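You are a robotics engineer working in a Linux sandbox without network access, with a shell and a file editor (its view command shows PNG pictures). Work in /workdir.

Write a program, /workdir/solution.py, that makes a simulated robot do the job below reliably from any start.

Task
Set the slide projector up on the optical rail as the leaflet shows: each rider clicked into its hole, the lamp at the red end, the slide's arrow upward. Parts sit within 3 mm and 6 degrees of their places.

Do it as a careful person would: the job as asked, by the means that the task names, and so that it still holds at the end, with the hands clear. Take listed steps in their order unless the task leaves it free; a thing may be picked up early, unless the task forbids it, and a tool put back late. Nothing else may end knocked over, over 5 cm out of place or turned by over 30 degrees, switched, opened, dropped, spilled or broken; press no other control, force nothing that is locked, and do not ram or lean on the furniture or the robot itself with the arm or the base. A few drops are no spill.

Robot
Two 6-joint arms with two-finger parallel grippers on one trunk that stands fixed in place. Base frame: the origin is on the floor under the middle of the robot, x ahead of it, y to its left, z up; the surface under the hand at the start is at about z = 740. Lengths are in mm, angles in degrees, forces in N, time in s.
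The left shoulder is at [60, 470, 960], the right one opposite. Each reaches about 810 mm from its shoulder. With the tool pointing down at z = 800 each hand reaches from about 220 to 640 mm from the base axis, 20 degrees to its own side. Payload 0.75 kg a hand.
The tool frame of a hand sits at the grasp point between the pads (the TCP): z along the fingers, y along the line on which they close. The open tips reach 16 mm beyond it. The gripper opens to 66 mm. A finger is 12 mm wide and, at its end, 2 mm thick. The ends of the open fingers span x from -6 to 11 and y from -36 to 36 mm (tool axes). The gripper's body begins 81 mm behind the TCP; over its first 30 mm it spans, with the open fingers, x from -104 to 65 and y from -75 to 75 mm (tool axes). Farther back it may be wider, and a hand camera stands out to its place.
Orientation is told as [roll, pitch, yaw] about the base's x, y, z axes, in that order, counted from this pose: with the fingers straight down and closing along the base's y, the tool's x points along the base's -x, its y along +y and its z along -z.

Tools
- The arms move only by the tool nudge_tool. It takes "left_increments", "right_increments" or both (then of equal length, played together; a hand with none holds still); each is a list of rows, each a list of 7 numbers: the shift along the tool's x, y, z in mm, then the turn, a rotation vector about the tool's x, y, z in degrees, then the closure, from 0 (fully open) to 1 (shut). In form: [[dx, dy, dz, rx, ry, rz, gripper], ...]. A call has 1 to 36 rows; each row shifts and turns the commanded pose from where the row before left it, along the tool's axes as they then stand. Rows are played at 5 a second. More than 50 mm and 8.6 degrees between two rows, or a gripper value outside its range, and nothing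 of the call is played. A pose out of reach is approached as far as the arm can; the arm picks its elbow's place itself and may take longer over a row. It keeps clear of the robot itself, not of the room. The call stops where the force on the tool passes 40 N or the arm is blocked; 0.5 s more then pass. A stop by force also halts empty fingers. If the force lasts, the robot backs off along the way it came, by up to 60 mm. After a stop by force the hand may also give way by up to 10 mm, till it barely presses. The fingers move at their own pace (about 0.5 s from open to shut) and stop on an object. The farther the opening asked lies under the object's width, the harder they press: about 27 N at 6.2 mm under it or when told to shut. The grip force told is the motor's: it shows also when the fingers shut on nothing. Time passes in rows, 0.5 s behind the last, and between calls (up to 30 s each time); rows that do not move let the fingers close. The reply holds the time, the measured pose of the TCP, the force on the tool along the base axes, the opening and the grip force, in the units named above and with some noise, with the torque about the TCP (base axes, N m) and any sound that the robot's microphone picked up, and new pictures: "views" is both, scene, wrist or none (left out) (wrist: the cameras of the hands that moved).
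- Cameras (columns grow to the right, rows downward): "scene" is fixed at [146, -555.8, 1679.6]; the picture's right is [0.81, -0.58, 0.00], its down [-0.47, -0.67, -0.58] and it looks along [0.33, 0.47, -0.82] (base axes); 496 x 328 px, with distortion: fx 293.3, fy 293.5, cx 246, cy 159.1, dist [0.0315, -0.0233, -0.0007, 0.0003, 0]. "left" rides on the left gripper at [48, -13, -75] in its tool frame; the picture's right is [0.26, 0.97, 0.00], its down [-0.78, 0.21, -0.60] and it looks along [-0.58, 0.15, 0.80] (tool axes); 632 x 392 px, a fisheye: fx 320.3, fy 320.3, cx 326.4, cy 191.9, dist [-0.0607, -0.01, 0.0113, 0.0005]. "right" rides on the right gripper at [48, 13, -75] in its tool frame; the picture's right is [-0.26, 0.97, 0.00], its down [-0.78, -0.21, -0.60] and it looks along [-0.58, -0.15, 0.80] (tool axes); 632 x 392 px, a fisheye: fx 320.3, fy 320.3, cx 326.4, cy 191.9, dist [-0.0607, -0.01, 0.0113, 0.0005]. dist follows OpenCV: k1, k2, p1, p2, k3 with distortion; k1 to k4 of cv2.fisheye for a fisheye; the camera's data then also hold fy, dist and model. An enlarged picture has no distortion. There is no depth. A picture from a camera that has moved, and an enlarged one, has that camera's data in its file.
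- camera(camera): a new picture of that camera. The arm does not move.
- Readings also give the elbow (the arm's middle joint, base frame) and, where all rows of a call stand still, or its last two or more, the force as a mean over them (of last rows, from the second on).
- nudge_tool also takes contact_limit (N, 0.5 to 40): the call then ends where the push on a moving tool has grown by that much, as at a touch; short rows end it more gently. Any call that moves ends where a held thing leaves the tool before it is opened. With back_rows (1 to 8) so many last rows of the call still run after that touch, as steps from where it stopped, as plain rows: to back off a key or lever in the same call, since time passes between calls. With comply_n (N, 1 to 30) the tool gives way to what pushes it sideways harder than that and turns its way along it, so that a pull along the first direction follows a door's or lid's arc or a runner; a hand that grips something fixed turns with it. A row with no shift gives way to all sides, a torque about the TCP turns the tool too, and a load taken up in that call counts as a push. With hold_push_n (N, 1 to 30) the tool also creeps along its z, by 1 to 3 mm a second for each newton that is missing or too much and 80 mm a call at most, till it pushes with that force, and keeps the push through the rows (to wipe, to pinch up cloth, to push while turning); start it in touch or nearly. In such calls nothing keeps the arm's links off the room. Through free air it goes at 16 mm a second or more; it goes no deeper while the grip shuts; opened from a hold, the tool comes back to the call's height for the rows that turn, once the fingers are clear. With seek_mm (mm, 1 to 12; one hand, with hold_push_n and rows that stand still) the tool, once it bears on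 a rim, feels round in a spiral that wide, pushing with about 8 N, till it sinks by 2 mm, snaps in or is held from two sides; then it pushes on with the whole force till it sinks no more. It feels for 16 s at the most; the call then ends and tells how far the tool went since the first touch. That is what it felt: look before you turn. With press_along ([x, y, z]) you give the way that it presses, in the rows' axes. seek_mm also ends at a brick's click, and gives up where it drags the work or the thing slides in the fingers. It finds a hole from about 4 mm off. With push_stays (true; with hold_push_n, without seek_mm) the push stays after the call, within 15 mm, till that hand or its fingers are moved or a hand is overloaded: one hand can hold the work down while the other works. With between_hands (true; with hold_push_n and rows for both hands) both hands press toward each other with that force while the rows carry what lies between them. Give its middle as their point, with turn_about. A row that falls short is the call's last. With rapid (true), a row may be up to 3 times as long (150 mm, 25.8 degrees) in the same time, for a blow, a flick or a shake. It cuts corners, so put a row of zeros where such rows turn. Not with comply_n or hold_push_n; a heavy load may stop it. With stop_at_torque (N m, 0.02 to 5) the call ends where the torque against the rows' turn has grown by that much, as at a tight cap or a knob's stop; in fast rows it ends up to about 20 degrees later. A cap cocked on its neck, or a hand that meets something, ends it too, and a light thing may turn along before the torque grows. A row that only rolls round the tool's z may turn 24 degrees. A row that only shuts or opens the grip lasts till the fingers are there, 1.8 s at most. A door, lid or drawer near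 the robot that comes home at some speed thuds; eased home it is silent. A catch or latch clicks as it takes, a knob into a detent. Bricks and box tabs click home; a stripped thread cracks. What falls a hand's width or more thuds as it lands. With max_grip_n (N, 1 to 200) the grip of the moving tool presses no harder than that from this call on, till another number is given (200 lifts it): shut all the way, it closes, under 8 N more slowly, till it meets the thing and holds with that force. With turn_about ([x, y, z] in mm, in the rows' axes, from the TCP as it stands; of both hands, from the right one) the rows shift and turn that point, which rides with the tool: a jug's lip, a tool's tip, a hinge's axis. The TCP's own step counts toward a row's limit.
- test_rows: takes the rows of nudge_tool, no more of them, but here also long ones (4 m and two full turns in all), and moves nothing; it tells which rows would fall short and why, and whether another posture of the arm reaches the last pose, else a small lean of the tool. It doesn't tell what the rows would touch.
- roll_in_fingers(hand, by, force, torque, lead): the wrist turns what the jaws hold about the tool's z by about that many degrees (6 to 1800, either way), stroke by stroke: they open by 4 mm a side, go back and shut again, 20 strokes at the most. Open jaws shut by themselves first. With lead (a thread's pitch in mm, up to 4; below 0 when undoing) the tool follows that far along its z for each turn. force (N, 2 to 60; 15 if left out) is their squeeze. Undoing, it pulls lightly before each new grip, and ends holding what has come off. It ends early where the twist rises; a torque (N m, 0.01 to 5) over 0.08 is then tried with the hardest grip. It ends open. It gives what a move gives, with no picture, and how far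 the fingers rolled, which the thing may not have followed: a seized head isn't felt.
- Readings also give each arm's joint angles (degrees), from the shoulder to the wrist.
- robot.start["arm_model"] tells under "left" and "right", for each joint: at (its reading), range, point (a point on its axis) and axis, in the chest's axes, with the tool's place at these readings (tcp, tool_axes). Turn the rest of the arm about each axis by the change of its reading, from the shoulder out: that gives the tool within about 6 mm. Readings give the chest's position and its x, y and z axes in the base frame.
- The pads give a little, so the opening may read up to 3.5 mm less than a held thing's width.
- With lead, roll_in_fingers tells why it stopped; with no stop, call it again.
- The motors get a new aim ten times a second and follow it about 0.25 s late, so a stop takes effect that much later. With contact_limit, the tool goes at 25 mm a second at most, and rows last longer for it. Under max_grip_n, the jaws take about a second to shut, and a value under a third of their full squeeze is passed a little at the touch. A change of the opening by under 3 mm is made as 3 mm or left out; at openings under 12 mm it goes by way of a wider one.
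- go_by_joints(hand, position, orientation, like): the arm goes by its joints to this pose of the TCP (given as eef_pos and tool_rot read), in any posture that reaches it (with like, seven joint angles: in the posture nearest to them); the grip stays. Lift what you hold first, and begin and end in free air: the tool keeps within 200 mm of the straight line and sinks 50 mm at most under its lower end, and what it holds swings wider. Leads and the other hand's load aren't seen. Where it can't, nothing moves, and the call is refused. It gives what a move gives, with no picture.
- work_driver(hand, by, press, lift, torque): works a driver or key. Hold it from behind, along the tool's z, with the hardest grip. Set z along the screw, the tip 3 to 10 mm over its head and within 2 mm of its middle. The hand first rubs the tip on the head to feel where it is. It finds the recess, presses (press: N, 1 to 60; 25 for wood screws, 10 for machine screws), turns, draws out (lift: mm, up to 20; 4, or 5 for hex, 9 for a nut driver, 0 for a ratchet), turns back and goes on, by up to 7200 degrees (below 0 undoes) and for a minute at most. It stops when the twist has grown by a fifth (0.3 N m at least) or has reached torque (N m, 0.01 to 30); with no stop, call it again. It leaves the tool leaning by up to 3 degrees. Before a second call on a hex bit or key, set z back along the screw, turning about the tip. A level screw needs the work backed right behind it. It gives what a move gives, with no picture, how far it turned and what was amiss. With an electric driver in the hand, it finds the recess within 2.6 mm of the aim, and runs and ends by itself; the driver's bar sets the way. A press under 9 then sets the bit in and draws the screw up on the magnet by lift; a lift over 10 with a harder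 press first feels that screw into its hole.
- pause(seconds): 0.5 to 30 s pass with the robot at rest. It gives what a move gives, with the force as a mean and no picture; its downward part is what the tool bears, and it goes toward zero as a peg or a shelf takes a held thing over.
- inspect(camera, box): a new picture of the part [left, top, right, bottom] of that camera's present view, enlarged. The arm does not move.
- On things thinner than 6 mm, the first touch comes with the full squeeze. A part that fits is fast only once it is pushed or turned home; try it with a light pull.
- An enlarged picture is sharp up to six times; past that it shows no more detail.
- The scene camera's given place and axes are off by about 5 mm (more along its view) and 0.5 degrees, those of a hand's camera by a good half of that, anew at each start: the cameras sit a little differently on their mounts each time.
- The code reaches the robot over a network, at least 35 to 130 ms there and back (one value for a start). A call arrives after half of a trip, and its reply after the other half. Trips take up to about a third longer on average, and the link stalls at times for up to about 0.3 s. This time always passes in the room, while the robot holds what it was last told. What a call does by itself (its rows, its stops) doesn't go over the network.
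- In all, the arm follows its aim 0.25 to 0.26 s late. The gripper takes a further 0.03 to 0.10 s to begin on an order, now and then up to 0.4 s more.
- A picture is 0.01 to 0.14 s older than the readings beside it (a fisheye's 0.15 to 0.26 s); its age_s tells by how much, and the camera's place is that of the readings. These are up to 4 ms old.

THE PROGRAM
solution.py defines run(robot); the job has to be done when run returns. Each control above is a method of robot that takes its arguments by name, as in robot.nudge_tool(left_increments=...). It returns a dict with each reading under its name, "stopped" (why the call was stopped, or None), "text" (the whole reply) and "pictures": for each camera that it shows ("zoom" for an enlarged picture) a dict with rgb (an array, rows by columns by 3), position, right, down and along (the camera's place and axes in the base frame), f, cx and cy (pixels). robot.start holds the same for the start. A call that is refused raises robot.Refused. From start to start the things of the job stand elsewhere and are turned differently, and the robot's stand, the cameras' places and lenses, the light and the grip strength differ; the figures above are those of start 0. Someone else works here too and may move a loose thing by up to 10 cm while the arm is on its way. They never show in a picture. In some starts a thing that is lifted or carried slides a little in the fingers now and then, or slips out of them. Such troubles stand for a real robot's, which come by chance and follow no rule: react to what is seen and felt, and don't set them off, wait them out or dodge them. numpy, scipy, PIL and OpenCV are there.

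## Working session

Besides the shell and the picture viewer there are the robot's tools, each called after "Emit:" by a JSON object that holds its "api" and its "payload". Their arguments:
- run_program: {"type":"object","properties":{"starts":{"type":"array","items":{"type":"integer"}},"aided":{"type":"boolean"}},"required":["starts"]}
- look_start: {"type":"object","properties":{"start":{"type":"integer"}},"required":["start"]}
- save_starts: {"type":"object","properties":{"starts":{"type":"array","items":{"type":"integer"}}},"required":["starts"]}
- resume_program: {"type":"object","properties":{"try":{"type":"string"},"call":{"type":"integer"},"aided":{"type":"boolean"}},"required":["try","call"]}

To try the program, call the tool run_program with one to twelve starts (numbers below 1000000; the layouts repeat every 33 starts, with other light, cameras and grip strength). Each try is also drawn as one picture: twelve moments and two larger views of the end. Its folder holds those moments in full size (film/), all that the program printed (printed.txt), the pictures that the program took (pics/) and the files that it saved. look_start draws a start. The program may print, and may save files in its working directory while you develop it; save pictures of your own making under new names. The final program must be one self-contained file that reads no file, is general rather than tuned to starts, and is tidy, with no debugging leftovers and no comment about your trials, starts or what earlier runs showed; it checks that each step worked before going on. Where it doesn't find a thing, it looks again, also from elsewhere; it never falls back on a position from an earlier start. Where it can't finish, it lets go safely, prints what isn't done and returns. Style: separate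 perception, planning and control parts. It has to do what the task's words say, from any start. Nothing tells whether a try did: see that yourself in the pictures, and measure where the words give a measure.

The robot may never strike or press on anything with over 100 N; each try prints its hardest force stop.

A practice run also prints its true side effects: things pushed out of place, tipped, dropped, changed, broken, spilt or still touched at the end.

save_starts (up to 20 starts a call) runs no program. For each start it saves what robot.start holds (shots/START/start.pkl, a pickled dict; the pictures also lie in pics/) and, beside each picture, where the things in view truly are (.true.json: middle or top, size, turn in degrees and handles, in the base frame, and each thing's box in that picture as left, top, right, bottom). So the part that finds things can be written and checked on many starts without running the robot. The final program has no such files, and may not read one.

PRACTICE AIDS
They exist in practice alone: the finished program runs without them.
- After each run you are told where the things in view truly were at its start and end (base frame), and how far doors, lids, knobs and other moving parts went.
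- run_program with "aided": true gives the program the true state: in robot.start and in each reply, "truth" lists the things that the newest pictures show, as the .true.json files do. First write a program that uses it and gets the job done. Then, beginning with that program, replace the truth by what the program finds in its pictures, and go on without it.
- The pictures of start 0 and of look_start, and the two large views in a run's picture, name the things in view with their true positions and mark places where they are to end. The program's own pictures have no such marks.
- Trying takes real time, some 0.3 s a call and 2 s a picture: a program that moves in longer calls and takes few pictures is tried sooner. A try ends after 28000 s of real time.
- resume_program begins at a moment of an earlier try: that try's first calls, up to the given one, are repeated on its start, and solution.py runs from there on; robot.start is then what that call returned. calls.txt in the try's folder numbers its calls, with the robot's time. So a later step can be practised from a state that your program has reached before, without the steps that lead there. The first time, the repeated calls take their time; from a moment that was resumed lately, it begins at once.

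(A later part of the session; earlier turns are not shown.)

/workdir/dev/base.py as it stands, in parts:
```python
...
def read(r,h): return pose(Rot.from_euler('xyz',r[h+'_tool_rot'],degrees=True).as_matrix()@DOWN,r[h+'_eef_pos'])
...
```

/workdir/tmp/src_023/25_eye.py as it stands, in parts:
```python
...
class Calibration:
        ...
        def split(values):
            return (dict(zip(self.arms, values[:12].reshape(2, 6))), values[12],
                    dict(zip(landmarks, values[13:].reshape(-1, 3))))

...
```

```bash
cd /workdir; cat src/80*.py src/90*.py; cat dev/hooks.py
```

```text
class Handler:
    """Picks parts up, puts them down and seats them, steering by the camera of the same hand."""

    HOVER = 15.0
    PROBES = ((0, 0), (0, 0), (1, 0), (-1, 0), (0, 0.9), (0, -0.9))

    def __init__(self, mover):
        self.mover, self.scene = mover, mover.scene

    def sight(self, arm, part, *spreads):
        """Measures a part's pose from close by, trying each spread in turn."""
        scene = self.scene
        view = arm.eye.glance() if part is scene.rail else arm.eye.study(part.corners, 15)
        others = scene.neighbours(part.middle, part) + part.stands
        for deviations in spreads:
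            fit = view.match(part.kind.shape, part.frame, deviations, others)
            if (fit.support if part is scene.rail else belief(view, part.kind, fit, others)) > CONVINCING:
                step, part.frame = step_between(part.frame, fit.frame), fit.frame
                if length(step[:3]) > 18 or length(step[3:]) > 10:
                    raise Trouble(f"the {part.kind.name} has shifted")
                return
        scene.lose(part)
        raise Trouble(f"the {part.kind.name} is not where it was")

    def grip(self, hold):
        """Goes to a part and closes the fingers on it."""
        arm, part = hold.arm, hold.part
        part.setbacks[arm, hold.pinch] += 1
        self.mover.move(arm, part.frame @ hold.grasp @ shift(z=-STAND_OFF - 10), opening_for(hold.width))
        self.sight(arm, part, [6, 6, 6, 2, 2, 2.5], [14, 14, 14, 8, 8, 8])
        arm.travel([part.frame @ hold.grasp @ shift(z=-STAND_OFF + 5)], 12, rest=1)
        tight = opening_for(hold.width) - hold.width < 12
        if tight:
            self.sight(arm, part, [1.5, 1.5, 1.5, 1, 1, 1])
        for back in (30, 22, 14, 7, 0) if tight else (27, 14, 5, 0):
            arm.inch(PAD, apply(part.frame @ hold.grasp, PAD - back * EZ), (1, 1, 0.7))
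        hold.grasp = inverse(part.frame) @ arm.pose
        arm.set_fingers(0)
        if not -4 < arm.opening - hold.width < 2.5 or arm.opening < 1.2:
            self.release(arm, hold.width)
            raise Trouble(f"the fingers did not close right on the {part.kind.name}")
        part.setbacks[arm, hold.pinch] -= 1

    def pick(self, hold):
        arm, part = hold.arm, hold.part
        self.grip(hold)
        self.scene.empty_stands += part.stands
        rise = part.kind.entry + 8 if part.seat else 26
        self.mover.hold, part.seat = hold, None
        self.shift_load(apply(arm.pose, self.tip), np.linspace(0, rise, 4)[1:], rest=1)
        self.weigh_up(arm.eye.study(self.load_corners(), 8))

    @property
    def tip(self):
        """The middle of the held part's foot, in the tool frame."""
        return inverse(self.mover.hold.grasp)[:3, 3]

    def height_over(self, point):
        return apply(self.mover.hold.arm.pose, self.tip)[2] - point[2]

    def load_corners(self):
        hold = self.mover.hold
        hold.part.frame = hold.arm.pose @ inverse(hold.grasp)
        return hold.part.corners

    def shift_load(self, base, heights, rest=0):
        """Takes the held part's foot to these heights over a point, one after the other."""
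        for index, height in enumerate(heights, 1):
            self.mover.hold.arm.inch(self.tip, base + height * EZ, rest=rest * (index == len(heights)))

    def has_load(self):
        hold = self.mover.hold
        return hold is not None and hold.arm.opening > max(hold.width - 5, 1.2)

    def weigh_up(self, view):
        """Measures how the held part sits in the fingers."""
        hold = self.mover.hold
        arm, part = hold.arm, hold.part
        for deviations in ([2, 1.5, 2, 2, 3, 2], [6, 2, 6, 4, 14, 4]) if self.has_load() else ():
            fit = view.match(part.kind.shape, arm.pose @ inverse(hold.grasp),
                             spread_at(shift(*-PAD) @ inverse(hold.grasp), deviations))
            if belief(view, part.kind, fit) > CONVINCING - 0.08:
                part.frame, hold.grasp = fit.frame, inverse(fit.frame) @ arm.pose
                return
        raise Trouble(f"the {part.kind.name} does not sit in the fingers as it should")

    def release(self, arm, width):
        self.mover.hold = None
        arm.set_fingers(opening_for(width))
        self.back_off(arm)

    @staticmethod
    def back_off(arm):
        arm.travel([arm.links.pulled_in(arm.pose @ shift(z=-back)) for back in (15, 30, STAND_OFF + 10)], 16, rest=1)

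    def set_down(self, frame):
        hold = self.mover.hold
        self.mover.move(hold.arm, shift(z=30) @ frame @ hold.grasp)
        self.weigh_up(hold.arm.eye.study(self.load_corners(), 8))
        hold.arm.travel([shift(z=18) @ frame @ hold.grasp], 12)
        self.lower(apply(frame, hold.part.kind.shape.corners)[..., 2].min())

    def lower(self, floor):
        """Lets the held part straight down to this height and lets go of it."""
        hold = self.mover.hold
        drop = self.load_corners()[:, 2].min() - floor
        self.shift_load(apply(hold.arm.pose, self.tip) - drop * EZ, (min(drop, 10), 3, -2))
        self.load_corners()
        self.release(hold.arm, hold.width)

    def find_seat(self, view, seat, part, expected=None):
        """Measures a seat's pose with a part over it.

        Unless it was just measured, the whole assembly is fitted first; then the part that bears the seat, alone.
        """
        scene, host = self.scene, self.scene.host(seat)
        deviations = [0.7, 0.7, 0.7, 0.4, 0.4, 0.5]
        if expected is None:
            fit = view.match(scene.assembly(seat.frame), scene.rail.frame @ seat.frame, [5, 5, 1.5, 0.4, 0.4, 1.5],
                             [(part.kind.shape, part.frame)])
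            if fit.support < 0.5:
                scene.rail.lost = True
                raise Trouble("the rail is not where it was")
            scene.place_rail(fit.frame @ inverse(seat.frame))
            wobble = 0.4 if host.kind in (RAIL, RIDER) else 1.0
            expected, deviations = fit.frame, [1.5, 1.5, 1.5, wobble, wobble, 0.8]
        fit = view.match(scene.assembly(seat.frame, [host]), expected, deviations, scene.neighbours(expected[:3, 3], host))
        if fit.support < 0.35 and fit.count > 25:
            scene.lose(host)
            raise Trouble(f"the {host.kind.name} is not where it was")
        return fit.frame

    def line_up(self, seat, expected=None):
        """Measures the held part and its seat in one picture. Gives the seat's pose."""
        hold = self.mover.hold
        corners, eye = self.load_corners(), hold.arm.eye
        view = eye.glance() if expected is None else eye.study([*corners, expected[:3, 3] - 20 * EZ], 20)
        self.weigh_up(view)
        return self.find_seat(view, seat, hold.part, expected)

    def offer(self, goal, entry):
        """Lowers the held part onto the seat's rim, steering all the way. Tells whether it went in."""
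        arm, gap = self.mover.hold.arm, self.height_over(goal) - entry
        for _ in range(8):
            gap = 2.5 + 0.55 * (gap - 2.5)
            self.shift_load(goal, [entry + gap])
            miss = apply(arm.pose, self.tip) - goal
            gap = min(gap, miss[2] - entry)
            if gap < 1 or (gap < 5 and length(miss[:2]) < 0.7):
                break
        self.shift_load(goal, [entry - 2, entry - 5.5])
        for force in (10, 13):
            if entry - 5 < self.height_over(goal) < entry - 1:
                arm.lean(force, self.tip)
        return self.height_over(goal) < entry - 4

    def bear_down(self, arm, point):
        """Pushes a rider down till it clicks or gives no more. Tells whether it clicked, and how far it gave."""
        clicks, heights = arm.clicks, []
        for force in (14, 24, 32, 32, 32):
            arm.lean(force, point)
            heights.append(apply(arm.pose, point)[2])
            if arm.clicks > clicks or (len(heights) > 2 and heights[0] - heights[-1] < 1):
                break
        arm.lean(2, point)
        return arm.clicks > clicks, heights[0] - apply(arm.pose, point)[2]

    def push_home(self, goal):
        """Slides the held part down its seat. Tells whether it went."""
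        arm, part = self.mover.hold.arm, self.mover.hold.part
        if part.kind is RIDER:
            part.fast, give = self.bear_down(arm, self.tip)
            return part.fast or give > 1.5
        height = np.inf
        while 1 < self.height_over(goal) < height - 2:
            height = self.height_over(goal)
            self.shift_load(goal, [max(height - 8, -1)])
        for force in (8, 12, 14):
            if force == 8 or self.height_over(goal) > 1.5:
                arm.lean(force, self.tip)
        arm.lean(2, self.tip)
        return self.height_over(goal) < 8

    def insert(self, stop):
        hold, entry = self.mover.hold, self.mover.hold.part.kind.entry
        arm, place = hold.arm, self.scene.rail.frame @ stop.seat.frame
        twin = max(hold.part.kind.twins, key=lambda twin: (stop.twist @ twin)[2, 2] + 0.1 * np.trace(twin))
        hold.grasp, twist = inverse(twin) @ hold.grasp, stop.twist @ twin
        self.mover.move(arm, shift(z=entry + self.HOVER + 16) @ place @ twist @ hold.grasp)
        place = self.line_up(stop.seat)
        for probe in self.PROBES:
            for extra in (3, 0):
                arm.travel([shift(z=entry + self.HOVER + extra) @ place @ twist @ hold.grasp], 10, rest=1)
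                place = self.line_up(stop.seat, place)
                if length(step_between(place @ twist, hold.part.frame)[3:]) < 1.6:
                    break
            if self.offer(apply(place, (*probe, 0)), entry) and self.push_home(place[:3, 3]):
                break
            self.shift_load(apply(arm.pose, self.tip), [12, self.HOVER + 14])
        else:
            raise Trouble(f"the {stop.seat.name} did not go in")
        self.load_corners()
        self.release(arm, hold.width)
        self.confirm(arm, hold.part, stop.seat, twist)

    def press(self, hold):
        """Presses a rider that has not clicked yet with the fingertips on its top."""
        arm, rider = hold.arm, hold.part
        seat, top = rider.seat, np.array([0, 0, RIDER_SHAPE.high[:, 2].max()])
        tip = min(FINGER_HULLS[0][:2], key=lambda corner: apply(hold.grasp, corner)[2])
        stance = shift(*top - apply(hold.grasp, tip)) @ hold.grasp
        self.mover.move(arm, shift(z=40) @ rider.frame @ stance)
        self.sight(arm, rider, [6, 6, 6, 2, 2, 2.5])
        arm.set_fingers(17)
        for gap in (22, 12, 5, 0):
            arm.inch(tip, apply(rider.frame, top) + gap * EZ)
        rider.fast = self.bear_down(arm, tip)[0]
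        self.back_off(arm)
        arm.set_fingers(FULL_OPENING)
        self.confirm(arm, rider, seat, rider.twist)

    def confirm(self, arm, part, seat, twist):
        """Checks in a picture that a part is home in its seat."""
        scene = self.scene
        part.seat, part.frame = None, scene.rail.frame @ seat.frame @ twist
        view = arm.eye.study([*part.corners, part.frame[:3, 3] - 20 * EZ], 30)
        place = self.find_seat(view, seat, part)
        others = [(scene.assembly(seat.frame), place)]
        fit = view.match(part.kind.shape, place @ twist, [1, 1, 3, 2, 2, 2], others)
        if not part.fast and belief(view, part.kind, fit, others) < CONVINCING - 0.08:
            scene.lose(part)
        else:
            seen = scene.rail.frame @ seat.frame @ inverse(place) @ fit.frame
            scene.put(part, part.frame if part.fast else seen, 4.2 if part.kind is RIDER else 2.8)
        if part.seat is not seat:
            raise Trouble(f"the {seat.name} is not home")

    def haul(self, hold, frames):
        """Slides the rail along these poses, bearing most of its weight."""
        arm, rail = hold.arm, hold.part
        planned = rail.frame
        self.grip(hold)
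        rail.lost = True
        grasps = [blend(inverse(planned) @ arm.pose, hold.grasp, share) for share in np.linspace(0, 1, len(frames))]
        arm.travel([shift(z=8) @ frame @ grasp for frame, grasp in zip(frames, grasps)], 14)
        for height in (4, 0):
            arm.inch(PAD, apply(frames[-1] @ hold.grasp, PAD) + height * EZ)
        self.scene.place_rail(arm.pose @ inverse(hold.grasp))
        rail.lost = True
        arm.lean(0, PAD)
        self.release(arm, hold.width)
# =============================================================================
# The job
# =============================================================================

class Builder:
    """Works through the leaflet, and gets out of trouble where a step fails."""

    TRIES = 9
    HARDEST = 45.0

    def __init__(self, robot):
        link = Link(robot)
        self.arms = [Arm(link, "left"), Arm(link, "right")]
        self.scene = Scene()
        self.mover = Mover(self.arms, self.scene)
        self.scout, self.handler = Scout(self.mover), Handler(self.mover)
        self.troubles = 0

    def persist(self, step, *arguments):
        """Repeats a step till it says that nothing is left to do."""
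        for _ in range(self.TRIES):
            try:
                self.recover()
                finished = step(*arguments)
                self.troubles = 0
                if finished:
                    return
            except Trouble as trouble:
                print(f"Trying again: {trouble}.")
                self.troubles += 1

    def recover(self):
        """Gets the hands clear after trouble, and looks for what is lost."""
        mover, scene, handler, hold = self.mover, self.scene, self.handler, self.mover.hold
        if hold:
            hold.arm.play([], rest=4)
            if not handler.has_load():
                handler.load_corners()
                part, mover.hold = hold.part, None
                part.frame = lay(part.kind.shape, part.frame[:3, :3], part.middle, scene.floors(part.middle)[0])
                scene.lose(part)
            elif self.troubles > 2:
                self.put_away()
        for arm in mover.away:
            if self.troubles and not mover.hold and Obstacles(scene).cost(arm.pose[None], arm.opening)[0] > 0:
                handler.release(arm, arm.opening - 8)
        if scene.rail.lost:
            self.scout.relocate_rail()
        for part in scene.parts:
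            if part.lost and not part.sought:
                self.put_away()
                self.scout.search_for(part)

    def put_away(self):
        """Lays down what is held, as it is held, on the nearest free spot."""
        hold, scene = self.mover.hold, self.scene
        if hold is None:
            return
        self.handler.load_corners()
        part, shape = hold.part, hold.part.kind.shape
        spot = min((apply(stop.frame, shape.middle) for stop in table_stops(scene, part, [hold.arm] * 2)),
                   key=lambda spot: length(spot - part.middle), default=part.middle)
        floor, shoulder = scene.floors(spot)[0], hold.arm.links.shoulder
        attitude = turn(EZ * (heading(spot - shoulder) - heading(part.middle - shoulder))) @ part.frame[:3, :3]
        self.mover.move(hold.arm, lay(shape, attitude, spot, floor + 30) @ hold.grasp)
        self.handler.lower(floor)
        scene.lose(part)

    def carry(self, parts, goals_of):
        """Takes the handiest of these parts one leg toward its goals. Gives the stop, or None if there is no way."""
        scene, handler = self.scene, self.handler
        if self.mover.hold is None:
            leg = min((plan_carry(scene, part, self.arms, goals_of(part)) for part in parts), key=lambda leg: leg.cost)
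            if leg.cost > self.HARDEST:
                return None
            handler.pick(leg.hold)
        hold = self.mover.hold
        leg = plan_carry(scene, hold.part, self.arms, goals_of(hold.part), hold)
        if leg.cost > self.HARDEST:
            self.put_away()
            raise Trouble(f"the {hold.part.kind.name} could not be brought to its place as it was held")
        if leg.stop.seat:
            handler.insert(leg.stop)
        else:
            handler.set_down(leg.stop.frame)
        return leg.stop

    def bring_rail(self):
        move = RailPlanner(self.scene, self.arms).next_move()
        if move is None:
            return True
        hold, frames, blockers = move
        if not blockers:
            self.put_away()
            self.handler.haul(hold, frames)
            return False
        swept = np.any([length(GROUND.places - frame[:2, 3]) < 170 for frame in frames], axis=0)
        return self.carry(blockers, lambda part: [
            stop for stop in table_stops(self.scene, part, self.arms, swept) if stop.frame[2] @ part.frame[2] > 0.6]) is None

    def fill(self, seat):
        scene = self.scene
        if scene.is_done(seat):
            part = scene.occupant(seat)
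            if part.kind is not RIDER or part.fast or part.setbacks[seat] > 1:
                return True
            part.setbacks[seat] += 1
            self.handler.press(plan_carry(scene, part, self.arms, [Stop(part.frame)]).hold)
            return False
        parts = [part for part in scene.parts
                 if part.kind is seat.kind and not part.lost and not (part.seat and scene.is_done(part.seat))]
        if not parts or not scene.is_ready(seat):
            return True
        first = min(parts, key=lambda part: part.middle @ scene.rail.frame[:3, 0])
        parts = [part for part in parts if nearest_arm(self.arms, part.middle) is nearest_arm(self.arms, first.middle)]
        return self.carry(parts, lambda part: [stop for stop in seat_stops(scene, part)
                                               if stop.seat is seat and seat.accepts(part.kind, stop.twist)]) is None

    def build(self):
        self.scout.survey()
        self.persist(self.bring_rail)
        for seat in self.scene.seats * 2:
            self.persist(self.fill, seat)
        self.put_away()
        for arm in self.arms:
            self.mover.park(arm)
        undone = [seat.name for seat in self.scene.seats if not self.scene.is_done(seat)]
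        print("Not done: " + ", ".join(undone) if undone else "The projector is set up.")


def run(robot):
    Builder(robot).build()


# ---- dev hooks ----
import pickle as _pk, time as _tm, traceback as _tb
np.set_printoptions(precision=1, suppress=True, linewidth=200)
_S = {'n': 0, 'calls': 0, 't0': _tm.time(), 'link': None, 'log': [], 'depth': 0}
def _p(*a): print('[%4d %4.0fs r%4.0f]' % (_S['calls'], _S['link'].readings['time_s'] if _S['link'] else 0, _tm.time() - _S['t0']), *a, flush=True)
def _wrap(cls, name, before=None, after=None):
    g = globals(); f = getattr(cls, name) if cls else g[name]
    def w(*a, **k):
        if before: before(*a, **k)
        r = f(*a, **k)
        if after: after(r, *a, **k)
        return r
    setattr(cls, name, w) if cls else g.__setitem__(name, w)
def _call(r, link, tool, **k):
    _S['calls'] += 1; _S['link'] = link
    if r.get('truth'): _S['truth'] = r['truth']
    for l in r['text'].split('\n'):
        if l.startswith('heard'): _p('   ', l[:100])
    if r.get('stopped'): _p('    STOP', str(r['stopped'])[:90], *[(h, r[h + '_joint angles'], r[h + '_eef_pos'], r[h + '_ft_force']) for h in ('left', 'right') if h + '_increments' in k])
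    if _tm.time() - _S['t0'] > 2100 or _S.get('troubles', 0) > 14: raise SystemExit('WATCHDOG')
_wrap(Link, 'call', after=_call)
def _view(r, v, data, eye):
    v.number = _S['calls']; v.items = []
    _S['log'].append(('view', v.number, eye.arm.name, {a: b for a, b in eye.arm.link.readings.items() if a.startswith(('left', 'right'))}, {a: b for a, b in data.items() if a != 'rgb'}, eye.arm.offsets.copy(), eye.grey))
_wrap(View, '__init__', after=_view)
def _name(shape): return next((k.name for k in (RAIL, RIDER, LAMP, HOLDER, SCREEN, FILTER, CONDENSER, SLIDE, OBJECTIVE) if k.shape is shape), 'assembly')
def _draw(v, shape, frame, others=()):
    B = inverse(v.camera); _, px, n, sp = visible_edges(v, shape, B @ frame, [(s, B @ f) for s, f in others])
    _S['log'].append(('draw', v.number, px.astype(np.float32), (n[:, ::-1] * [-1, 1] * np.maximum(sp[:, None] * .2, .5)).astype(np.float32)))
def _match(f, v, shape, frame, spread, others=()):
    k = next((k for k in (RAIL, RIDER, LAMP, HOLDER, SCREEN, FILTER, CONDENSER, SLIDE, OBJECTIVE) if k.shape is shape), None)
    _p('    match #%d %s sup %.2f n %d' % (v.number, _name(shape), f.support, f.count), 'col %.2f' % colour_share(v, k, f.frame, others) if k else '', step_between(frame, f.frame)); _draw(v, shape, f.frame, others)
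    _S['log'].append(('match', v.number, k.name if k else (shape.low, shape.high, shape.edges.astype(np.float32)), frame, spread, [(s.low, s.high, g) for s, g in others], f.frame, f.support))
_wrap(View, 'match', after=_match)
def _rec(r, v, kind, place, *a):
    _p('  recognise #%d %s %.2f' % (v.number, kind.name, r[0]), apply(r[1], kind.shape.middle), 'tilt %.0f' % angle_between(r[1][:3, 2], EZ)); _draw(v, kind.shape, r[1])
_wrap(None, 'recognise', after=_rec)
def _hold(h, F): T = F @ h.grasp; return '%s pinch %d slant %.0f q %s' % (h.arm.name, h.pinch, -np.sign(T[2, 0]) * angle_between(T[:3, 2], -EZ), np.rint(h.arm.links.solve(T)).astype(int))
def _plan(l, scene, part, arms, goals, held=None):
    if l.stop is None: return _p('plan', part.kind.name, 'no goals')
    _p('plan', part.kind.name, part.middle, 'held' if held else '', '%.1f' % l.cost, _hold(l.hold, part.frame), '->', l.stop.seat.name if l.stop.seat else l.stop.frame[:3, 3], '' if l.stop in goals else 'HALT', _hold(l.hold, l.stop.frame))
_wrap(None, 'plan_carry', after=_plan)
_wrap(RailPlanner, 'next_move', after=lambda m, p: _p('railplan', p.start, 'berth', p.berth(), *([] if m is None else ['to', m[1][-1][:2, 3], round(heading(m[1][-1][:3, 0])), _hold(m[0], m[1][0]), _hold(m[0], m[1][-1]), [b.middle for b in m[2]]])))
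_wrap(Handler, 'grip', after=lambda r, h, hold: _p('  gripped %.1f' % hold.arm.opening, 'pad', apply(hold.grasp, PAD)))
def _miss(h, goal): a = h.mover.hold.arm; return apply(a.pose, h.tip) - goal, 'F', np.array(a.reading('ft_force'))
_wrap(Handler, 'offer', after=lambda r, h, goal, entry: _p('  offer', 'IN' if r else 'MISS', *_miss(h, goal)))
_wrap(Handler, 'push_home', after=lambda r, h, goal: _p('  home', *_miss(h, goal)))
_wrap(Handler, 'confirm', after=lambda r, h, arm, part, seat, *a: _p('SEATED', seat.name))
_wrap(Arm, 'inch', after=lambda r, a, pt, tg, *x, **k: _p('      inch z%.1f' % tg[2], apply(a.pose, pt) - tg, 'F', np.array(a.reading('ft_force'))))
def _tr(r, a, frames, pace=45, rest=0):
    _S['log'].append(('travel', _S['calls'], a.name, a.aim.copy(), a.joints, a.joints_for(frames[-1]), a.joints_for(frames[-2]) if len(frames) > 1 else _S['q0'], a.closure))
    _p('      travel', a.pose[:3, 3] - frames[-1][:3, 3], '%.1f' % length(step_between(a.pose, frames[-1])[3:]), 'slack', a.slack.round(2).tolist())
_wrap(Arm, 'travel', before=lambda a, *x, **k: _S.__setitem__('q0', a.joints), after=_tr)
_wrap(Arm, 'set_fingers', after=lambda r, a, o: _p('      fingers %.0f -> %.1f' % (o, a.opening)))
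def _ti(self, *a):
    Exception.__init__(self, *a); _S['troubles'] = _S.get('troubles', 0) + 1; _p('TROUBLE', *a)
Trouble.__init__ = _ti
_wrap(Scene, 'put', after=lambda r, s, part, frame, *a: _p('PUT', part.kind.name, apply(frame, part.kind.shape.middle), 'tilt %.0f' % angle_between(frame[:3, 2], EZ), *([part.seat.name, step_between(part.frame, frame), 'fast' * part.fast] if part.seat else [])))
_wrap(Arm, 'lean', after=lambda r, a, fs, pt, *x, **k: _p('      lean', fs, apply(a.pose, pt), 'F', np.array(a.reading('ft_force'))))
def _surveyed(r, s):
    _p('surveyed', [a.offsets for a in s.arms], '%.1f' % s.calibration.table, 'lost', [p.kind.name for p in s.scene.parts if p.lost])
    _pk.dump((vars(s.scene.ground), s.scene.rail.frame, [None if p.lost else p.frame for p in s.scene.parts], [(a.offsets, a.eye.grey) for a in s.arms]), open('scene.pkl', 'wb'))
_wrap(Scout, 'survey', after=_surveyed)
_run = run
def run(robot):
    try: _run(robot)
    except BaseException: print(_tb.format_exc()[-1500:])
    print('\n' * 40 + 'troubles', _S.get('troubles', 0))
    _pk.dump((robot.start, _S['log']), open('log.pkl', 'wb'))
```

```bash
cd /workdir; cat dev/lg.sh; for r in 103 108 99 112; do echo == $r; grep -n -B6 "offer MISS" runs/023_start$r/printed.txt | cut -c1-130 | head -60; done
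```

```text
#!/bin/bash
# lg.sh RUN from to [exclude-regex]
awk -v a=$2 -v b=$3 '/^\[/{n=$2; if ($1!="[") n=substr($1,2)} {if (n+0>=a && n+0<=b) print}' /workdir/runs/$1*/printed.txt | grep -Ev "${4:-zzzz}" | sed -E 's/^\[ *([0-9]+) +[0-9]+s r *[0-9]+\] */\1 /; s/  +/ /g' | cut -c1-${W:-150}
== 103
== 108
== 99
524-[ 400  565s r 614]       inch z803.3 [-1.1  1.9 -1.1] F [ 5.8 -9.  -0.1]
525-[ 401  565s r 615]       inch z802.6 [-0.8  0.3 -0.3] F [ 4.  -7.   0.9]
526-[ 402  566s r 616]       inch z802.6 [-0.7 -0.2 -0.2] F [-4.6  8.3 -1.5]
527-[ 403  567s r 617]       inch z802.7 [ 0.7  0.3 -0.3] F [-4.2  8.8 -0.7]
528-[ 404  568s r 617]       inch z798.5 [ 1.  -0.2  2.6] F [ 5.5 -7.6  5.2]
529-[ 405  568s r 619]       inch z795.0 [ 0.4 -1.4  5.5] F [ 4.  -5.4  9.3]
530:[ 405  568s r 619]   offer MISS [ 0.4 -1.4 20. ] F [ 4.  -5.4  9.3]
== 112
```

```bash
cd /workdir; python3 - <<'P'
import re,glob
import numpy as np
for f in sorted(glob.glob('runs/023_start*/printed.txt')):
    L=open(f).read().split('\n')
    kind=None
    for i,l in enumerate(L):
        m=re.search(r'plan (\w+(?: \w+)?) \[.*held',l)
        if m: kind=m.group(1)
        if ' offer ' in l:
            j=i-1; leans=[]
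            while 'lean' in L[j] or 'heard' in L[j]:
                leans.append(L[j]); j-=1
            def v(s): return [float(x) for x in re.search(r'inch z[\d.]+ \[([^\]]*)\]',s).group(1).split()]
            try: print(f[14:18],kind[:6].ljust(6), 'pre',v(L[j-2]),'s1',v(L[j-1]),'s2',v(L[j]),len(leans), re.search(r'offer (\w+) (\[[^\]]*\])',l).groups())
            except Exception as e: pass
P
```

```text
100/ rider  pre [0.1, 0.4, 1.2] s1 [0.1, -1.0, 0.0] s2 [0.1, -0.9, 2.8] 2 ('IN', '[-0.  -0.3  6.4]')
100/ rider  pre [-0.1, 0.1, 0.3] s1 [0.3, -0.6, 0.5] s2 [0.5, -0.1, -0.6] 0 ('IN', '[ 0.5 -0.1  5.9]')
100/ rider  pre [-0.1, 0.3, -1.0] s1 [-0.6, -0.1, 0.1] s2 [-0.2, 0.6, 1.4] 2 ('IN', '[-0.1  0.4  7.6]')
100/ rider  pre [-0.3, -0.1, -0.5] s1 [-0.5, 0.7, -0.5] s2 [0.2, -0.2, 1.7] 2 ('MISS', '[-0.  -0.2  8. ]')
100/ rider  pre [0.9, 1.2, 0.3] s1 [-1.0, -0.7, 4.6] s2 [0.8, -3.3, 2.6] 2 ('IN', '[ 0.6 -3.2  7.7]')
100/ rider  pre [-0.5, 0.0, -0.1] s1 [-0.5, 0.5, -0.6] s2 [0.4, -0.2, 1.5] 2 ('IN', '[ 0.  -0.3  7.7]')
100/ rider  pre [0.4, 0.1, -0.0] s1 [2.0, -1.5, 3.1] s2 [1.4, -0.8, 4.6] 0 ('MISS', '[ 1.4 -0.8 11.1]')
100/ rider  pre [0.1, 0.2, 0.0] s1 [0.8, -1.0, 1.1] s2 [1.0, -1.0, 1.8] 1 ('IN', '[ 0.8 -1.4  4.8]')
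100/ rider  pre [-0.0, -0.1, -0.1] s1 [-0.0, 0.1, 0.9] s2 [0.2, 0.9, 2.1] 2 ('IN', '[0.1 0.3 5.8]')
100/ rider  pre [0.3, 0.3, 0.7] s1 [-0.1, -0.7, 0.9] s2 [-0.0, 0.2, 0.5] 1 ('IN', '[0.2 0.2 5.9]')
100/ lamp   pre [-0.1, 0.1, 2.2] s1 [-0.5, 0.6, 1.5] s2 [0.1, -0.1, 1.6] 1 ('IN', '[-1.1 -0.8  6.8]')
100/ holder pre [0.1, -0.6, 2.6] s1 [1.6, -3.2, 6.2] s2 [0.4, -1.8, 4.1] 2 ('MISS', '[-0.2 -1.9 18.2]')
100/ holder pre [-0.3, -0.5, 0.9] s1 [-0.4, 0.4, -0.3] s2 [0.3, 0.6, -1.3] 0 ('IN', '[ 0.3  0.6 13.2]')
100/ holder pre [0.5, -0.1, 1.2] s1 [-0.3, 0.2, -0.8] s2 [-0.2, -0.2, 0.5] 0 ('IN', '[-0.2 -0.2 15. ]')
100/ holder pre [-0.1, -0.2, -0.2] s1 [-0.3, -0.2, -0.2] s2 [-0.2, -0.3, 0.7] 1 ('IN', '[ 0.1  0.1 14.1]')
100/ screen pre [-0.1, 1.4, 0.9] s1 [0.1, 2.1, 5.4] s2 [10.5, 2.5, 7.8] 0 ('MISS', '[10.5  2.5 22.3]')
100/ screen pre [0.3, 0.6, -1.0] s1 [0.3, 1.1, 0.7] s2 [0.9, 1.3, 4.1] 2 ('MISS', '[ 1.   1.4 18.6]')
100/ screen pre [0.1, -0.2, 1.7] s1 [0.4, 1.1, 1.2] s2 [1.2, 2.7, 3.6] 2 ('MISS', '[ 1.   2.1 18.1]')
100/ screen pre [-0.3, -0.0, -0.2] s1 [-0.0, -0.2, -0.2] s2 [2.4, 2.1, 3.4] 2 ('MISS', '[ 3.   2.8 17.9]')
100/ screen pre [0.5, 0.4, -0.3] s1 [0.1, -0.2, -0.2] s2 [2.2, -0.9, 0.6] 1 ('IN', '[ 1.1 -2.7 12.7]')
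100/ yellow pre [0.1, 0.4, -0.8] s1 [0.5, 0.1, 2.9] s2 [0.2, -0.2, 1.5] 1 ('IN', '[-1.4  1.6 24. ]')
100/ blue l pre [-0.2, -0.3, 0.1] s1 [0.5, 1.3, 1.4] s2 [-0.3, 0.8, 0.7] 1 ('IN', '[-0.6 -3.  20.4]')
100/ slide  pre [-2.0, -2.7, -3.6] s1 [-0.0, 0.2, 0.1] s2 [-0.4, -0.3, -0.3] 0 ('IN', '[-0.4 -0.3 28.2]')
100/ red le pre [-0.1, -0.2, 0.2] s1 [0.8, 1.1, 2.5] s2 [0.7, -1.0, 0.3] 0 ('IN', '[ 0.7 -1.  28.8]')
100/ lamp   pre [0.0, -0.4, 0.0] s1 [2.6, -2.1, 2.3] s2 [2.6, -1.9, 5.9] 0 ('MISS', '[ 2.6 -1.9 20.4]')
100/ lamp   pre [0.7, -0.1, 1.3] s1 [1.1, -1.1, 1.3] s2 [1.6, -2.5, 4.9] 0 ('MISS', '[ 1.6 -2.5 19.4]')
100/ lamp   pre [0.0, 0.0, -0.1] s1 [0.5, -0.2, 4.6] s2 [2.4, -0.2, 5.3] 0 ('MISS', '[ 2.4 -0.2 19.8]')
100/ lamp   pre [0.1, -0.1, 0.9] s1 [0.5, -0.1, 0.6] s2 [-0.1, -0.5, 0.2] 0 ('IN', '[-0.1 -0.5 14.7]')
103/ rider  pre [0.2, 0.3, -0.6] s1 [-0.2, -0.2, 1.2] s2 [0.3, -0.8, 2.2] 2 ('IN', '[-0.  -0.3  7.5]')
103/ rider  pre [-0.1, 1.1, -1.1] s1 [0.2, -0.9, 2.2] s2 [0.6, -0.2, 2.1] 1 ('IN', '[0.4 0.1 6.9]')
103/ rider  pre [-1.3, 2.8, -4.0] s1 [-0.1, 1.7, -0.0] s2 [0.6, 0.4, 0.6] 1 ('IN', '[0.4 0.3 6.6]')
103/ rider  pre [0.1, 0.1, -0.1] s1 [0.4, -0.5, 0.8] s2 [0.3, -0.2, 1.9] 1 ('IN', '[0. 0. 6.]')
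103/ rider  pre [0.1, 0.1, 0.2] s1 [-0.1, 0.1, 0.8] s2 [-0.0, 0.1, 1.4] 1 ('IN', '[-0.1 -0.1  6.8]')
103/ lamp   pre [-0.1, 0.1, 0.5] s1 [-0.9, -0.8, 1.4] s2 [0.1, -0.3, 0.7] 1 ('IN', '[ 1.  -4.4  4.5]')
103/ holder pre [0.6, -0.1, 2.4] s1 [-0.3, 1.0, 0.8] s2 [-0.2, 0.2, -0.3] 0 ('IN', '[-0.2  0.2 14.2]')
103/ holder pre [-1.4, 1.7, -4.8] s1 [-1.3, 1.7, -0.0] s2 [-0.5, 0.2, 1.9] 1 ('IN', '[-2.3  2.8  9.8]')
103/ holder pre [0.2, -0.4, 0.1] s1 [1.3, 0.4, 5.7] s2 [0.8, 0.6, 1.9] 1 ('IN', '[ 0.1 -0.2  9.9]')
103/ screen pre [-0.6, -0.1, -0.7] s1 [0.1, 0.3, 3.0] s2 [0.6, -0.2, 0.2] 0 ('IN', '[ 0.6 -0.2 14.7]')
103/ yellow pre [0.1, -0.1, -0.1] s1 [-0.4, 0.3, -0.9] s2 [-0.3, -0.8, 1.6] 1 ('IN', '[-1.9  1.3 28.2]')
103/ blue l pre [-0.0, -0.7, -0.1] s1 [1.3, 0.4, 1.9] s2 [0.8, -0.3, 0.5] 0 ('IN', '[ 0.8 -0.3 29. ]')
103/ slide  pre [-0.0, -0.6, -1.0] s1 [0.1, 0.5, 1.6] s2 [-0.1, 0.2, 0.2] 0 ('IN', '[-0.1  0.2 28.7]')
103/ red le pre [-0.7, 0.2, -1.0] s1 [-0.4, 0.6, 0.4] s2 [0.7, -0.3, 0.3] 0 ('IN', '[ 0.7 -0.3 28.8]')
104/ rider  pre [-0.1, -0.7, -0.3] s1 [-0.0, -0.6, 1.3] s2 [0.2, -1.1, 2.6] 2 ('MISS', '[ 0.6 -1.7  8.4]')
104/ rider  pre [-0.4, 0.1, -0.2] s1 [0.1, -0.6, 1.3] s2 [0.2, -0.4, 2.8] 1 ('IN', '[ 0.1 -0.   6.2]')
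104/ rider  pre [0.4, 0.4, -0.1] s1 [0.3, -0.1, 0.7] s2 [0.1, -0.5, 2.4] 2 ('IN', '[ 0.  -0.   5.1]')
104/ rider  pre [-0.3, 0.4, -1.6] s1 [-0.1, -0.2, 1.0] s2 [0.3, -0.6, 2.4] 1 ('IN', '[-0.2 -0.5  5.5]')
104/ rider  pre [-0.4, -0.5, -0.3] s1 [0.3, -0.1, 0.5] s2 [0.2, 0.8, 3.0] 2 ('IN', '[ 0.  -0.1  7.4]')
104/ rider  pre [-0.4, -0.0, 0.8] s1 [-0.3, 0.2, 1.1] s2 [-0.0, 0.8, 1.2] 1 ('IN', '[ 0.  -0.3  6.6]')
104/ holder pre [0.1, -0.6, 0.2] s1 [0.3, -0.5, 0.6] s2 [0.0, -1.1, 2.0] 1 ('IN', '[0.4 0.2 0.4]')
104/ holder pre [0.2, 0.3, 0.9] s1 [1.9, -1.2, 2.5] s2 [0.9, -3.1, 4.8] 0 ('MISS', '[ 0.9 -3.1 19.3]')
104/ holder pre [0.4, 0.6, -0.7] s1 [0.5, 0.2, 0.8] s2 [0.5, -0.3, 4.3] 2 ('IN', '[-0.1 -5.   2.1]')
108/ rider  pre [0.2, -0.1, 0.9] s1 [0.6, -0.4, 1.0] s2 [0.8, 0.2, 1.1] 1 ('IN', '[0.7 0.3 6.9]')
108/ rider  pre [-0.6, 0.9, -0.5] s1 [-0.2, -1.2, 1.2] s2 [-0.1, 0.3, -0.5] 0 ('IN', '[-0.1  0.3  6. ]')
108/ rider  pre [0.3, 0.0, 0.8] s1 [0.6, -0.1, 1.4] s2 [0.4, -0.5, 2.4] 1 ('IN', '[ 0.3 -1.   5.3]')
108/ rider  pre [-0.0, 0.0, 0.3] s1 [0.5, 0.7, 1.9] s2 [0.3, 1.5, 0.0] 0 ('IN', '[0.3 1.5 6.5]')
108/ rider  pre [0.1, 0.7, 0.2] s1 [-0.1, -0.6, 1.0] s2 [-0.0, -0.3, 1.0] 2 ('IN', '[-0.1 -0.   6.5]')
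108/ lamp   pre [-1.4, -0.8, 1.8] s1 [0.7, -1.0, 4.1] s2 [-0.2, -0.0, -1.1] 0 ('IN', '[-0.2 -0.  13.4]')
108/ lamp   pre [0.0, 0.5, 1.3] s1 [0.1, -0.1, -0.1] s2 [0.6, -0.3, 1.4] 1 ('IN', '[0.1 0.3 7.7]')
108/ holder pre [0.2, -0.6, 0.7] s1 [0.7, -0.9, 1.2] s2 [-0.4, -0.7, 0.4] 0 ('IN', '[-0.4 -0.7 14.9]')
108/ holder pre [0.4, 0.5, -0.3] s1 [-0.1, -0.1, 1.1] s2 [-0.3, 0.3, -1.5] 0 ('IN', '[-0.3  0.3 13. ]')
108/ holder pre [-0.6, -0.2, -1.1] s1 [-0.2, 0.3, 0.4] s2 [0.2, -0.2, -0.4] 0 ('IN', '[ 0.2 -0.2 14.1]')
108/ screen pre [0.2, 0.0, 0.4] s1 [-0.2, -0.6, -0.1] s2 [0.2, -0.5, 0.1] 0 ('IN', '[ 0.2 -0.5 14.6]')
108/ yellow pre [0.4, 0.2, 0.8] s1 [-0.6, 0.1, -0.1] s2 [-0.3, -1.0, 1.4] 1 ('IN', '[-1.3  0.1 24.1]')
108/ blue l pre [0.0, -0.3, -0.2] s1 [-0.2, -0.3, 0.3] s2 [0.5, 0.7, 0.8] 1 ('IN', '[ 0.  -2.9 22.8]')
108/ slide  pre [0.1, -0.7, -1.0] s1 [0.8, -0.1, 4.9] s2 [0.5, 0.0, 0.7] 1 ('IN', '[-2.  -3.4 25.1]')
108/ red le pre [0.0, -0.4, -1.8] s1 [-0.8, -1.5, -1.4] s2 [0.1, 1.6, 0.1] 0 ('IN', '[ 0.1  1.6 28.6]')
112/ rider  pre [-0.3, 0.1, -1.7] s1 [-0.2, -0.4, 1.9] s2 [0.0, -0.8, 1.1] 1 ('IN', '[ 0.1 -0.9  6.8]')
112/ rider  pre [0.1, -0.3, -0.4] s1 [-0.1, -0.5, 1.1] s2 [0.3, -0.4, 1.1] 1 ('IN', '[ 0.1 -0.2  6.6]')
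112/ rider  pre [-0.3, -0.3, 0.3] s1 [0.6, 0.4, 2.1] s2 [0.5, 0.2, 0.9] 1 ('IN', '[ 0.2 -0.3  6.9]')
112/ rider  pre [0.4, 0.1, 0.5] s1 [0.1, 0.2, 0.6] s2 [0.4, 0.3, 0.1] 0 ('IN', '[0.4 0.3 6.6]')
112/ rider  pre [-0.1, -0.2, -0.5] s1 [0.2, -0.0, 1.1] s2 [0.2, 0.6, 2.7] 2 ('IN', '[-0.  -0.3  7.9]')
112/ rider  pre [-0.4, 0.4, 0.1] s1 [-0.2, -0.5, 1.4] s2 [-0.5, -0.1, 1.6] 2 ('IN', '[-0.7 -0.3  7. ]')
112/ rider  pre [-0.2, 0.3, 0.9] s1 [-1.0, -1.4, 0.7] s2 [-0.8, -0.9, 0.3] 0 ('IN', '[-0.8 -0.9  6.8]')
99/p rider  pre [-0.8, 0.1, -0.4] s1 [-0.9, -0.1, 0.0] s2 [-0.6, 0.3, 0.9] 1 ('IN', '[-0.8  0.7  6.3]')
99/p rider  pre [-0.7, -0.1, -0.5] s1 [0.2, -0.9, 1.5] s2 [-0.1, -0.8, 3.5] 2 ('IN', '[ 0.2 -0.1  5.2]')
99/p rider  pre [0.5, -0.3, 0.6] s1 [0.2, 0.3, 2.0] s2 [0.2, -0.9, 2.7] 2 ('IN', '[-0.  -0.6  6.4]')
99/p rider  pre [0.4, -0.3, 0.3] s1 [0.5, -0.6, 0.1] s2 [0.5, -1.0, 0.5] 0 ('IN', '[ 0.5 -1.   7. ]')
99/p rider  pre [0.4, -0.5, 0.3] s1 [0.4, 0.1, 0.3] s2 [0.3, 0.0, 1.0] 2 ('IN', '[ 0.3 -0.6  6.4]')
99/p lamp   pre [0.5, 0.4, 1.0] s1 [0.9, -0.2, 2.3] s2 [0.3, 0.2, 0.0] 0 ('IN', '[ 0.3  0.2 14.5]')
99/p holder pre [0.4, -0.1, 1.6] s1 [0.8, -0.5, 1.0] s2 [-0.3, -0.2, -1.1] 0 ('IN', '[-0.3 -0.2 13.4]')
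99/p holder pre [0.7, 0.3, -0.3] s1 [1.0, -0.2, 2.6] s2 [0.4, -1.4, 5.5] 0 ('MISS', '[ 0.4 -1.4 20. ]')
99/p holder pre [-0.2, 0.2, -0.6] s1 [-0.2, -0.1, 0.3] s2 [0.1, 0.0, 0.4] 0 ('IN', '[ 0.1  0.  14.9]')
99/p holder pre [-0.0, 0.3, 0.8] s1 [-0.2, 0.2, 0.5] s2 [0.8, 0.5, -0.3] 0 ('IN', '[ 0.8  0.5 14.2]')
99/p screen pre [-0.1, 0.1, 1.4] s1 [-0.2, -1.2, -0.3] s2 [-0.2, -1.5, -0.8] 0 ('IN', '[-0.2 -1.5 13.7]')
99/p yellow pre [0.2, 0.1, 0.2] s1 [-1.6, 2.0, -1.1] s2 [-0.2, 0.1, 0.4] 0 ('IN', '[-0.2  0.1 28.9]')
99/p blue l pre [0.6, 0.3, 3.5] s1 [1.4, 1.4, 8.2] s2 [-0.6, -1.1, -1.3] 0 ('IN', '[-0.6 -1.1 27.2]')
```

```bash
cd /workdir; python3 - <<'P'
import re,glob
import numpy as np
for f in sorted(glob.glob('runs/023_start*/printed.txt')):
    L=open(f).read().split('\n')
    kind=None
    for i,l in enumerate(L):
        m=re.search(r'plan (\w+(?: \w+)?) \[.*held',l)
        if m: kind=m.group(1)
        if ' offer ' in l and kind!='rider':
            j=i-1; leans=[]
            while 'lean' in L[j] or 'heard' in L[j]:
                leans.append(L[j]); j-=1
            def v(s):
                m=re.search(r'inch z[\d.]+ \[([^\]]*)\] F \[([^\]]*)\]',s); return '%5.1f F%5.1f'%(float(m.group(1).split()[2]),float(m.group(2).split()[2]))
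            try: print(f[14:18],kind[:6].ljust(6), v(L[j-2]),'|',v(L[j-1]),'|',v(L[j]),len(leans), re.search(r'offer (\w+)',l).group(1))
            except Exception as e: pass
P
```

```text
100/ lamp     2.2 F  0.4 |   1.5 F  0.6 |   1.6 F  0.4 1 IN
100/ holder   2.6 F -1.4 |   6.2 F  1.1 |   4.1 F  9.2 2 MISS
100/ holder   0.9 F  0.7 |  -0.3 F  0.5 |  -1.3 F  0.4 0 IN
100/ holder   1.2 F  0.7 |  -0.8 F  1.5 |   0.5 F  1.5 0 IN
100/ holder  -0.2 F  1.0 |  -0.2 F  1.4 |   0.7 F  0.9 1 IN
100/ screen   0.9 F  3.0 |   5.4 F 13.8 |   7.8 F 24.9 0 MISS
100/ screen  -1.0 F -0.7 |   0.7 F  3.0 |   4.1 F  7.1 2 MISS
100/ screen   1.7 F  1.9 |   1.2 F  1.6 |   3.6 F 12.7 2 MISS
100/ screen  -0.2 F  1.6 |  -0.2 F  5.2 |   3.4 F  7.9 2 MISS
100/ screen  -0.3 F  1.6 |  -0.2 F  0.3 |   0.6 F  0.8 1 IN
100/ yellow  -0.8 F  0.4 |   2.9 F  0.7 |   1.5 F  1.8 1 IN
100/ blue l   0.1 F -0.3 |   1.4 F -0.5 |   0.7 F  1.3 1 IN
100/ slide   -3.6 F  0.3 |   0.1 F  0.7 |  -0.3 F  1.2 0 IN
100/ red le   0.2 F  0.2 |   2.5 F  0.4 |   0.3 F  2.2 0 IN
100/ lamp     0.0 F  1.3 |   2.3 F  1.7 |   5.9 F  7.5 0 MISS
100/ lamp     1.3 F  1.5 |   1.3 F  5.7 |   4.9 F  9.8 0 MISS
100/ lamp    -0.1 F -4.9 |   4.6 F -1.0 |   5.3 F  2.0 0 MISS
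100/ lamp     0.9 F -4.4 |   0.6 F  2.9 |   0.2 F  1.7 0 IN
103/ lamp     0.5 F -3.2 |   1.4 F  1.1 |   0.7 F  1.0 1 IN
103/ holder   2.4 F -2.4 |   0.8 F  0.3 |  -0.3 F  0.5 0 IN
103/ holder  -4.8 F -0.9 |  -0.0 F  0.2 |   1.9 F  1.8 1 IN
103/ holder   0.1 F  1.3 |   5.7 F  0.9 |   1.9 F  2.2 1 IN
103/ screen  -0.7 F  1.3 |   3.0 F  1.3 |   0.2 F  0.8 0 IN
103/ yellow  -0.1 F  2.0 |  -0.9 F  1.0 |   1.6 F  2.5 1 IN
103/ blue l  -0.1 F  0.3 |   1.9 F  0.8 |   0.5 F  0.5 0 IN
103/ slide   -1.0 F  0.1 |   1.6 F  1.6 |   0.2 F  0.4 0 IN
103/ red le  -1.0 F  1.5 |   0.4 F  0.8 |   0.3 F  2.6 0 IN
104/ holder   0.2 F -0.5 |   0.6 F -0.1 |   2.0 F  2.2 1 IN
104/ holder   0.9 F -0.2 |   2.5 F  2.2 |   4.8 F 10.9 0 MISS
104/ holder  -0.7 F -0.7 |   0.8 F  0.7 |   4.3 F  1.3 2 IN
108/ lamp     1.8 F -1.9 |   4.1 F  1.5 |  -1.1 F  1.8 0 IN
108/ lamp     1.3 F -0.2 |  -0.1 F -0.1 |   1.4 F  1.7 1 IN
108/ holder   0.7 F  0.5 |   1.2 F -1.0 |   0.4 F  0.2 0 IN
108/ holder  -0.3 F  1.5 |   1.1 F  1.7 |  -1.5 F  0.0 0 IN
108/ holder  -1.1 F  0.8 |   0.4 F  0.6 |  -0.4 F  1.1 0 IN
108/ screen   0.4 F  0.0 |  -0.1 F  2.4 |   0.1 F  2.2 0 IN
108/ yellow   0.8 F  1.2 |  -0.1 F  1.1 |   1.4 F  3.4 1 IN
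108/ blue l  -0.2 F  0.1 |   0.3 F  0.6 |   0.8 F  1.0 1 IN
108/ slide   -1.0 F  1.0 |   4.9 F  1.3 |   0.7 F  2.5 1 IN
108/ red le  -1.8 F  1.7 |  -1.4 F  1.6 |   0.1 F -1.3 0 IN
99/p lamp     1.0 F  1.0 |   2.3 F  1.4 |   0.0 F  0.2 0 IN
99/p holder   1.6 F  1.1 |   1.0 F  0.8 |  -1.1 F  1.4 0 IN
99/p holder  -0.3 F -0.7 |   2.6 F  5.2 |   5.5 F  9.3 0 MISS
99/p holder  -0.6 F -0.2 |   0.3 F -0.1 |   0.4 F  0.5 0 IN
99/p holder   0.8 F  1.5 |   0.5 F  1.3 |  -0.3 F  1.6 0 IN
99/p screen   1.4 F -2.7 |  -0.3 F  0.2 |  -0.8 F  2.0 0 IN
99/p yellow   0.2 F -0.9 |  -1.1 F  1.0 |   0.4 F  2.8 0 IN
99/p blue l   3.5 F  1.7 |   8.2 F -0.6 |  -1.3 F  0.7 0 IN
```

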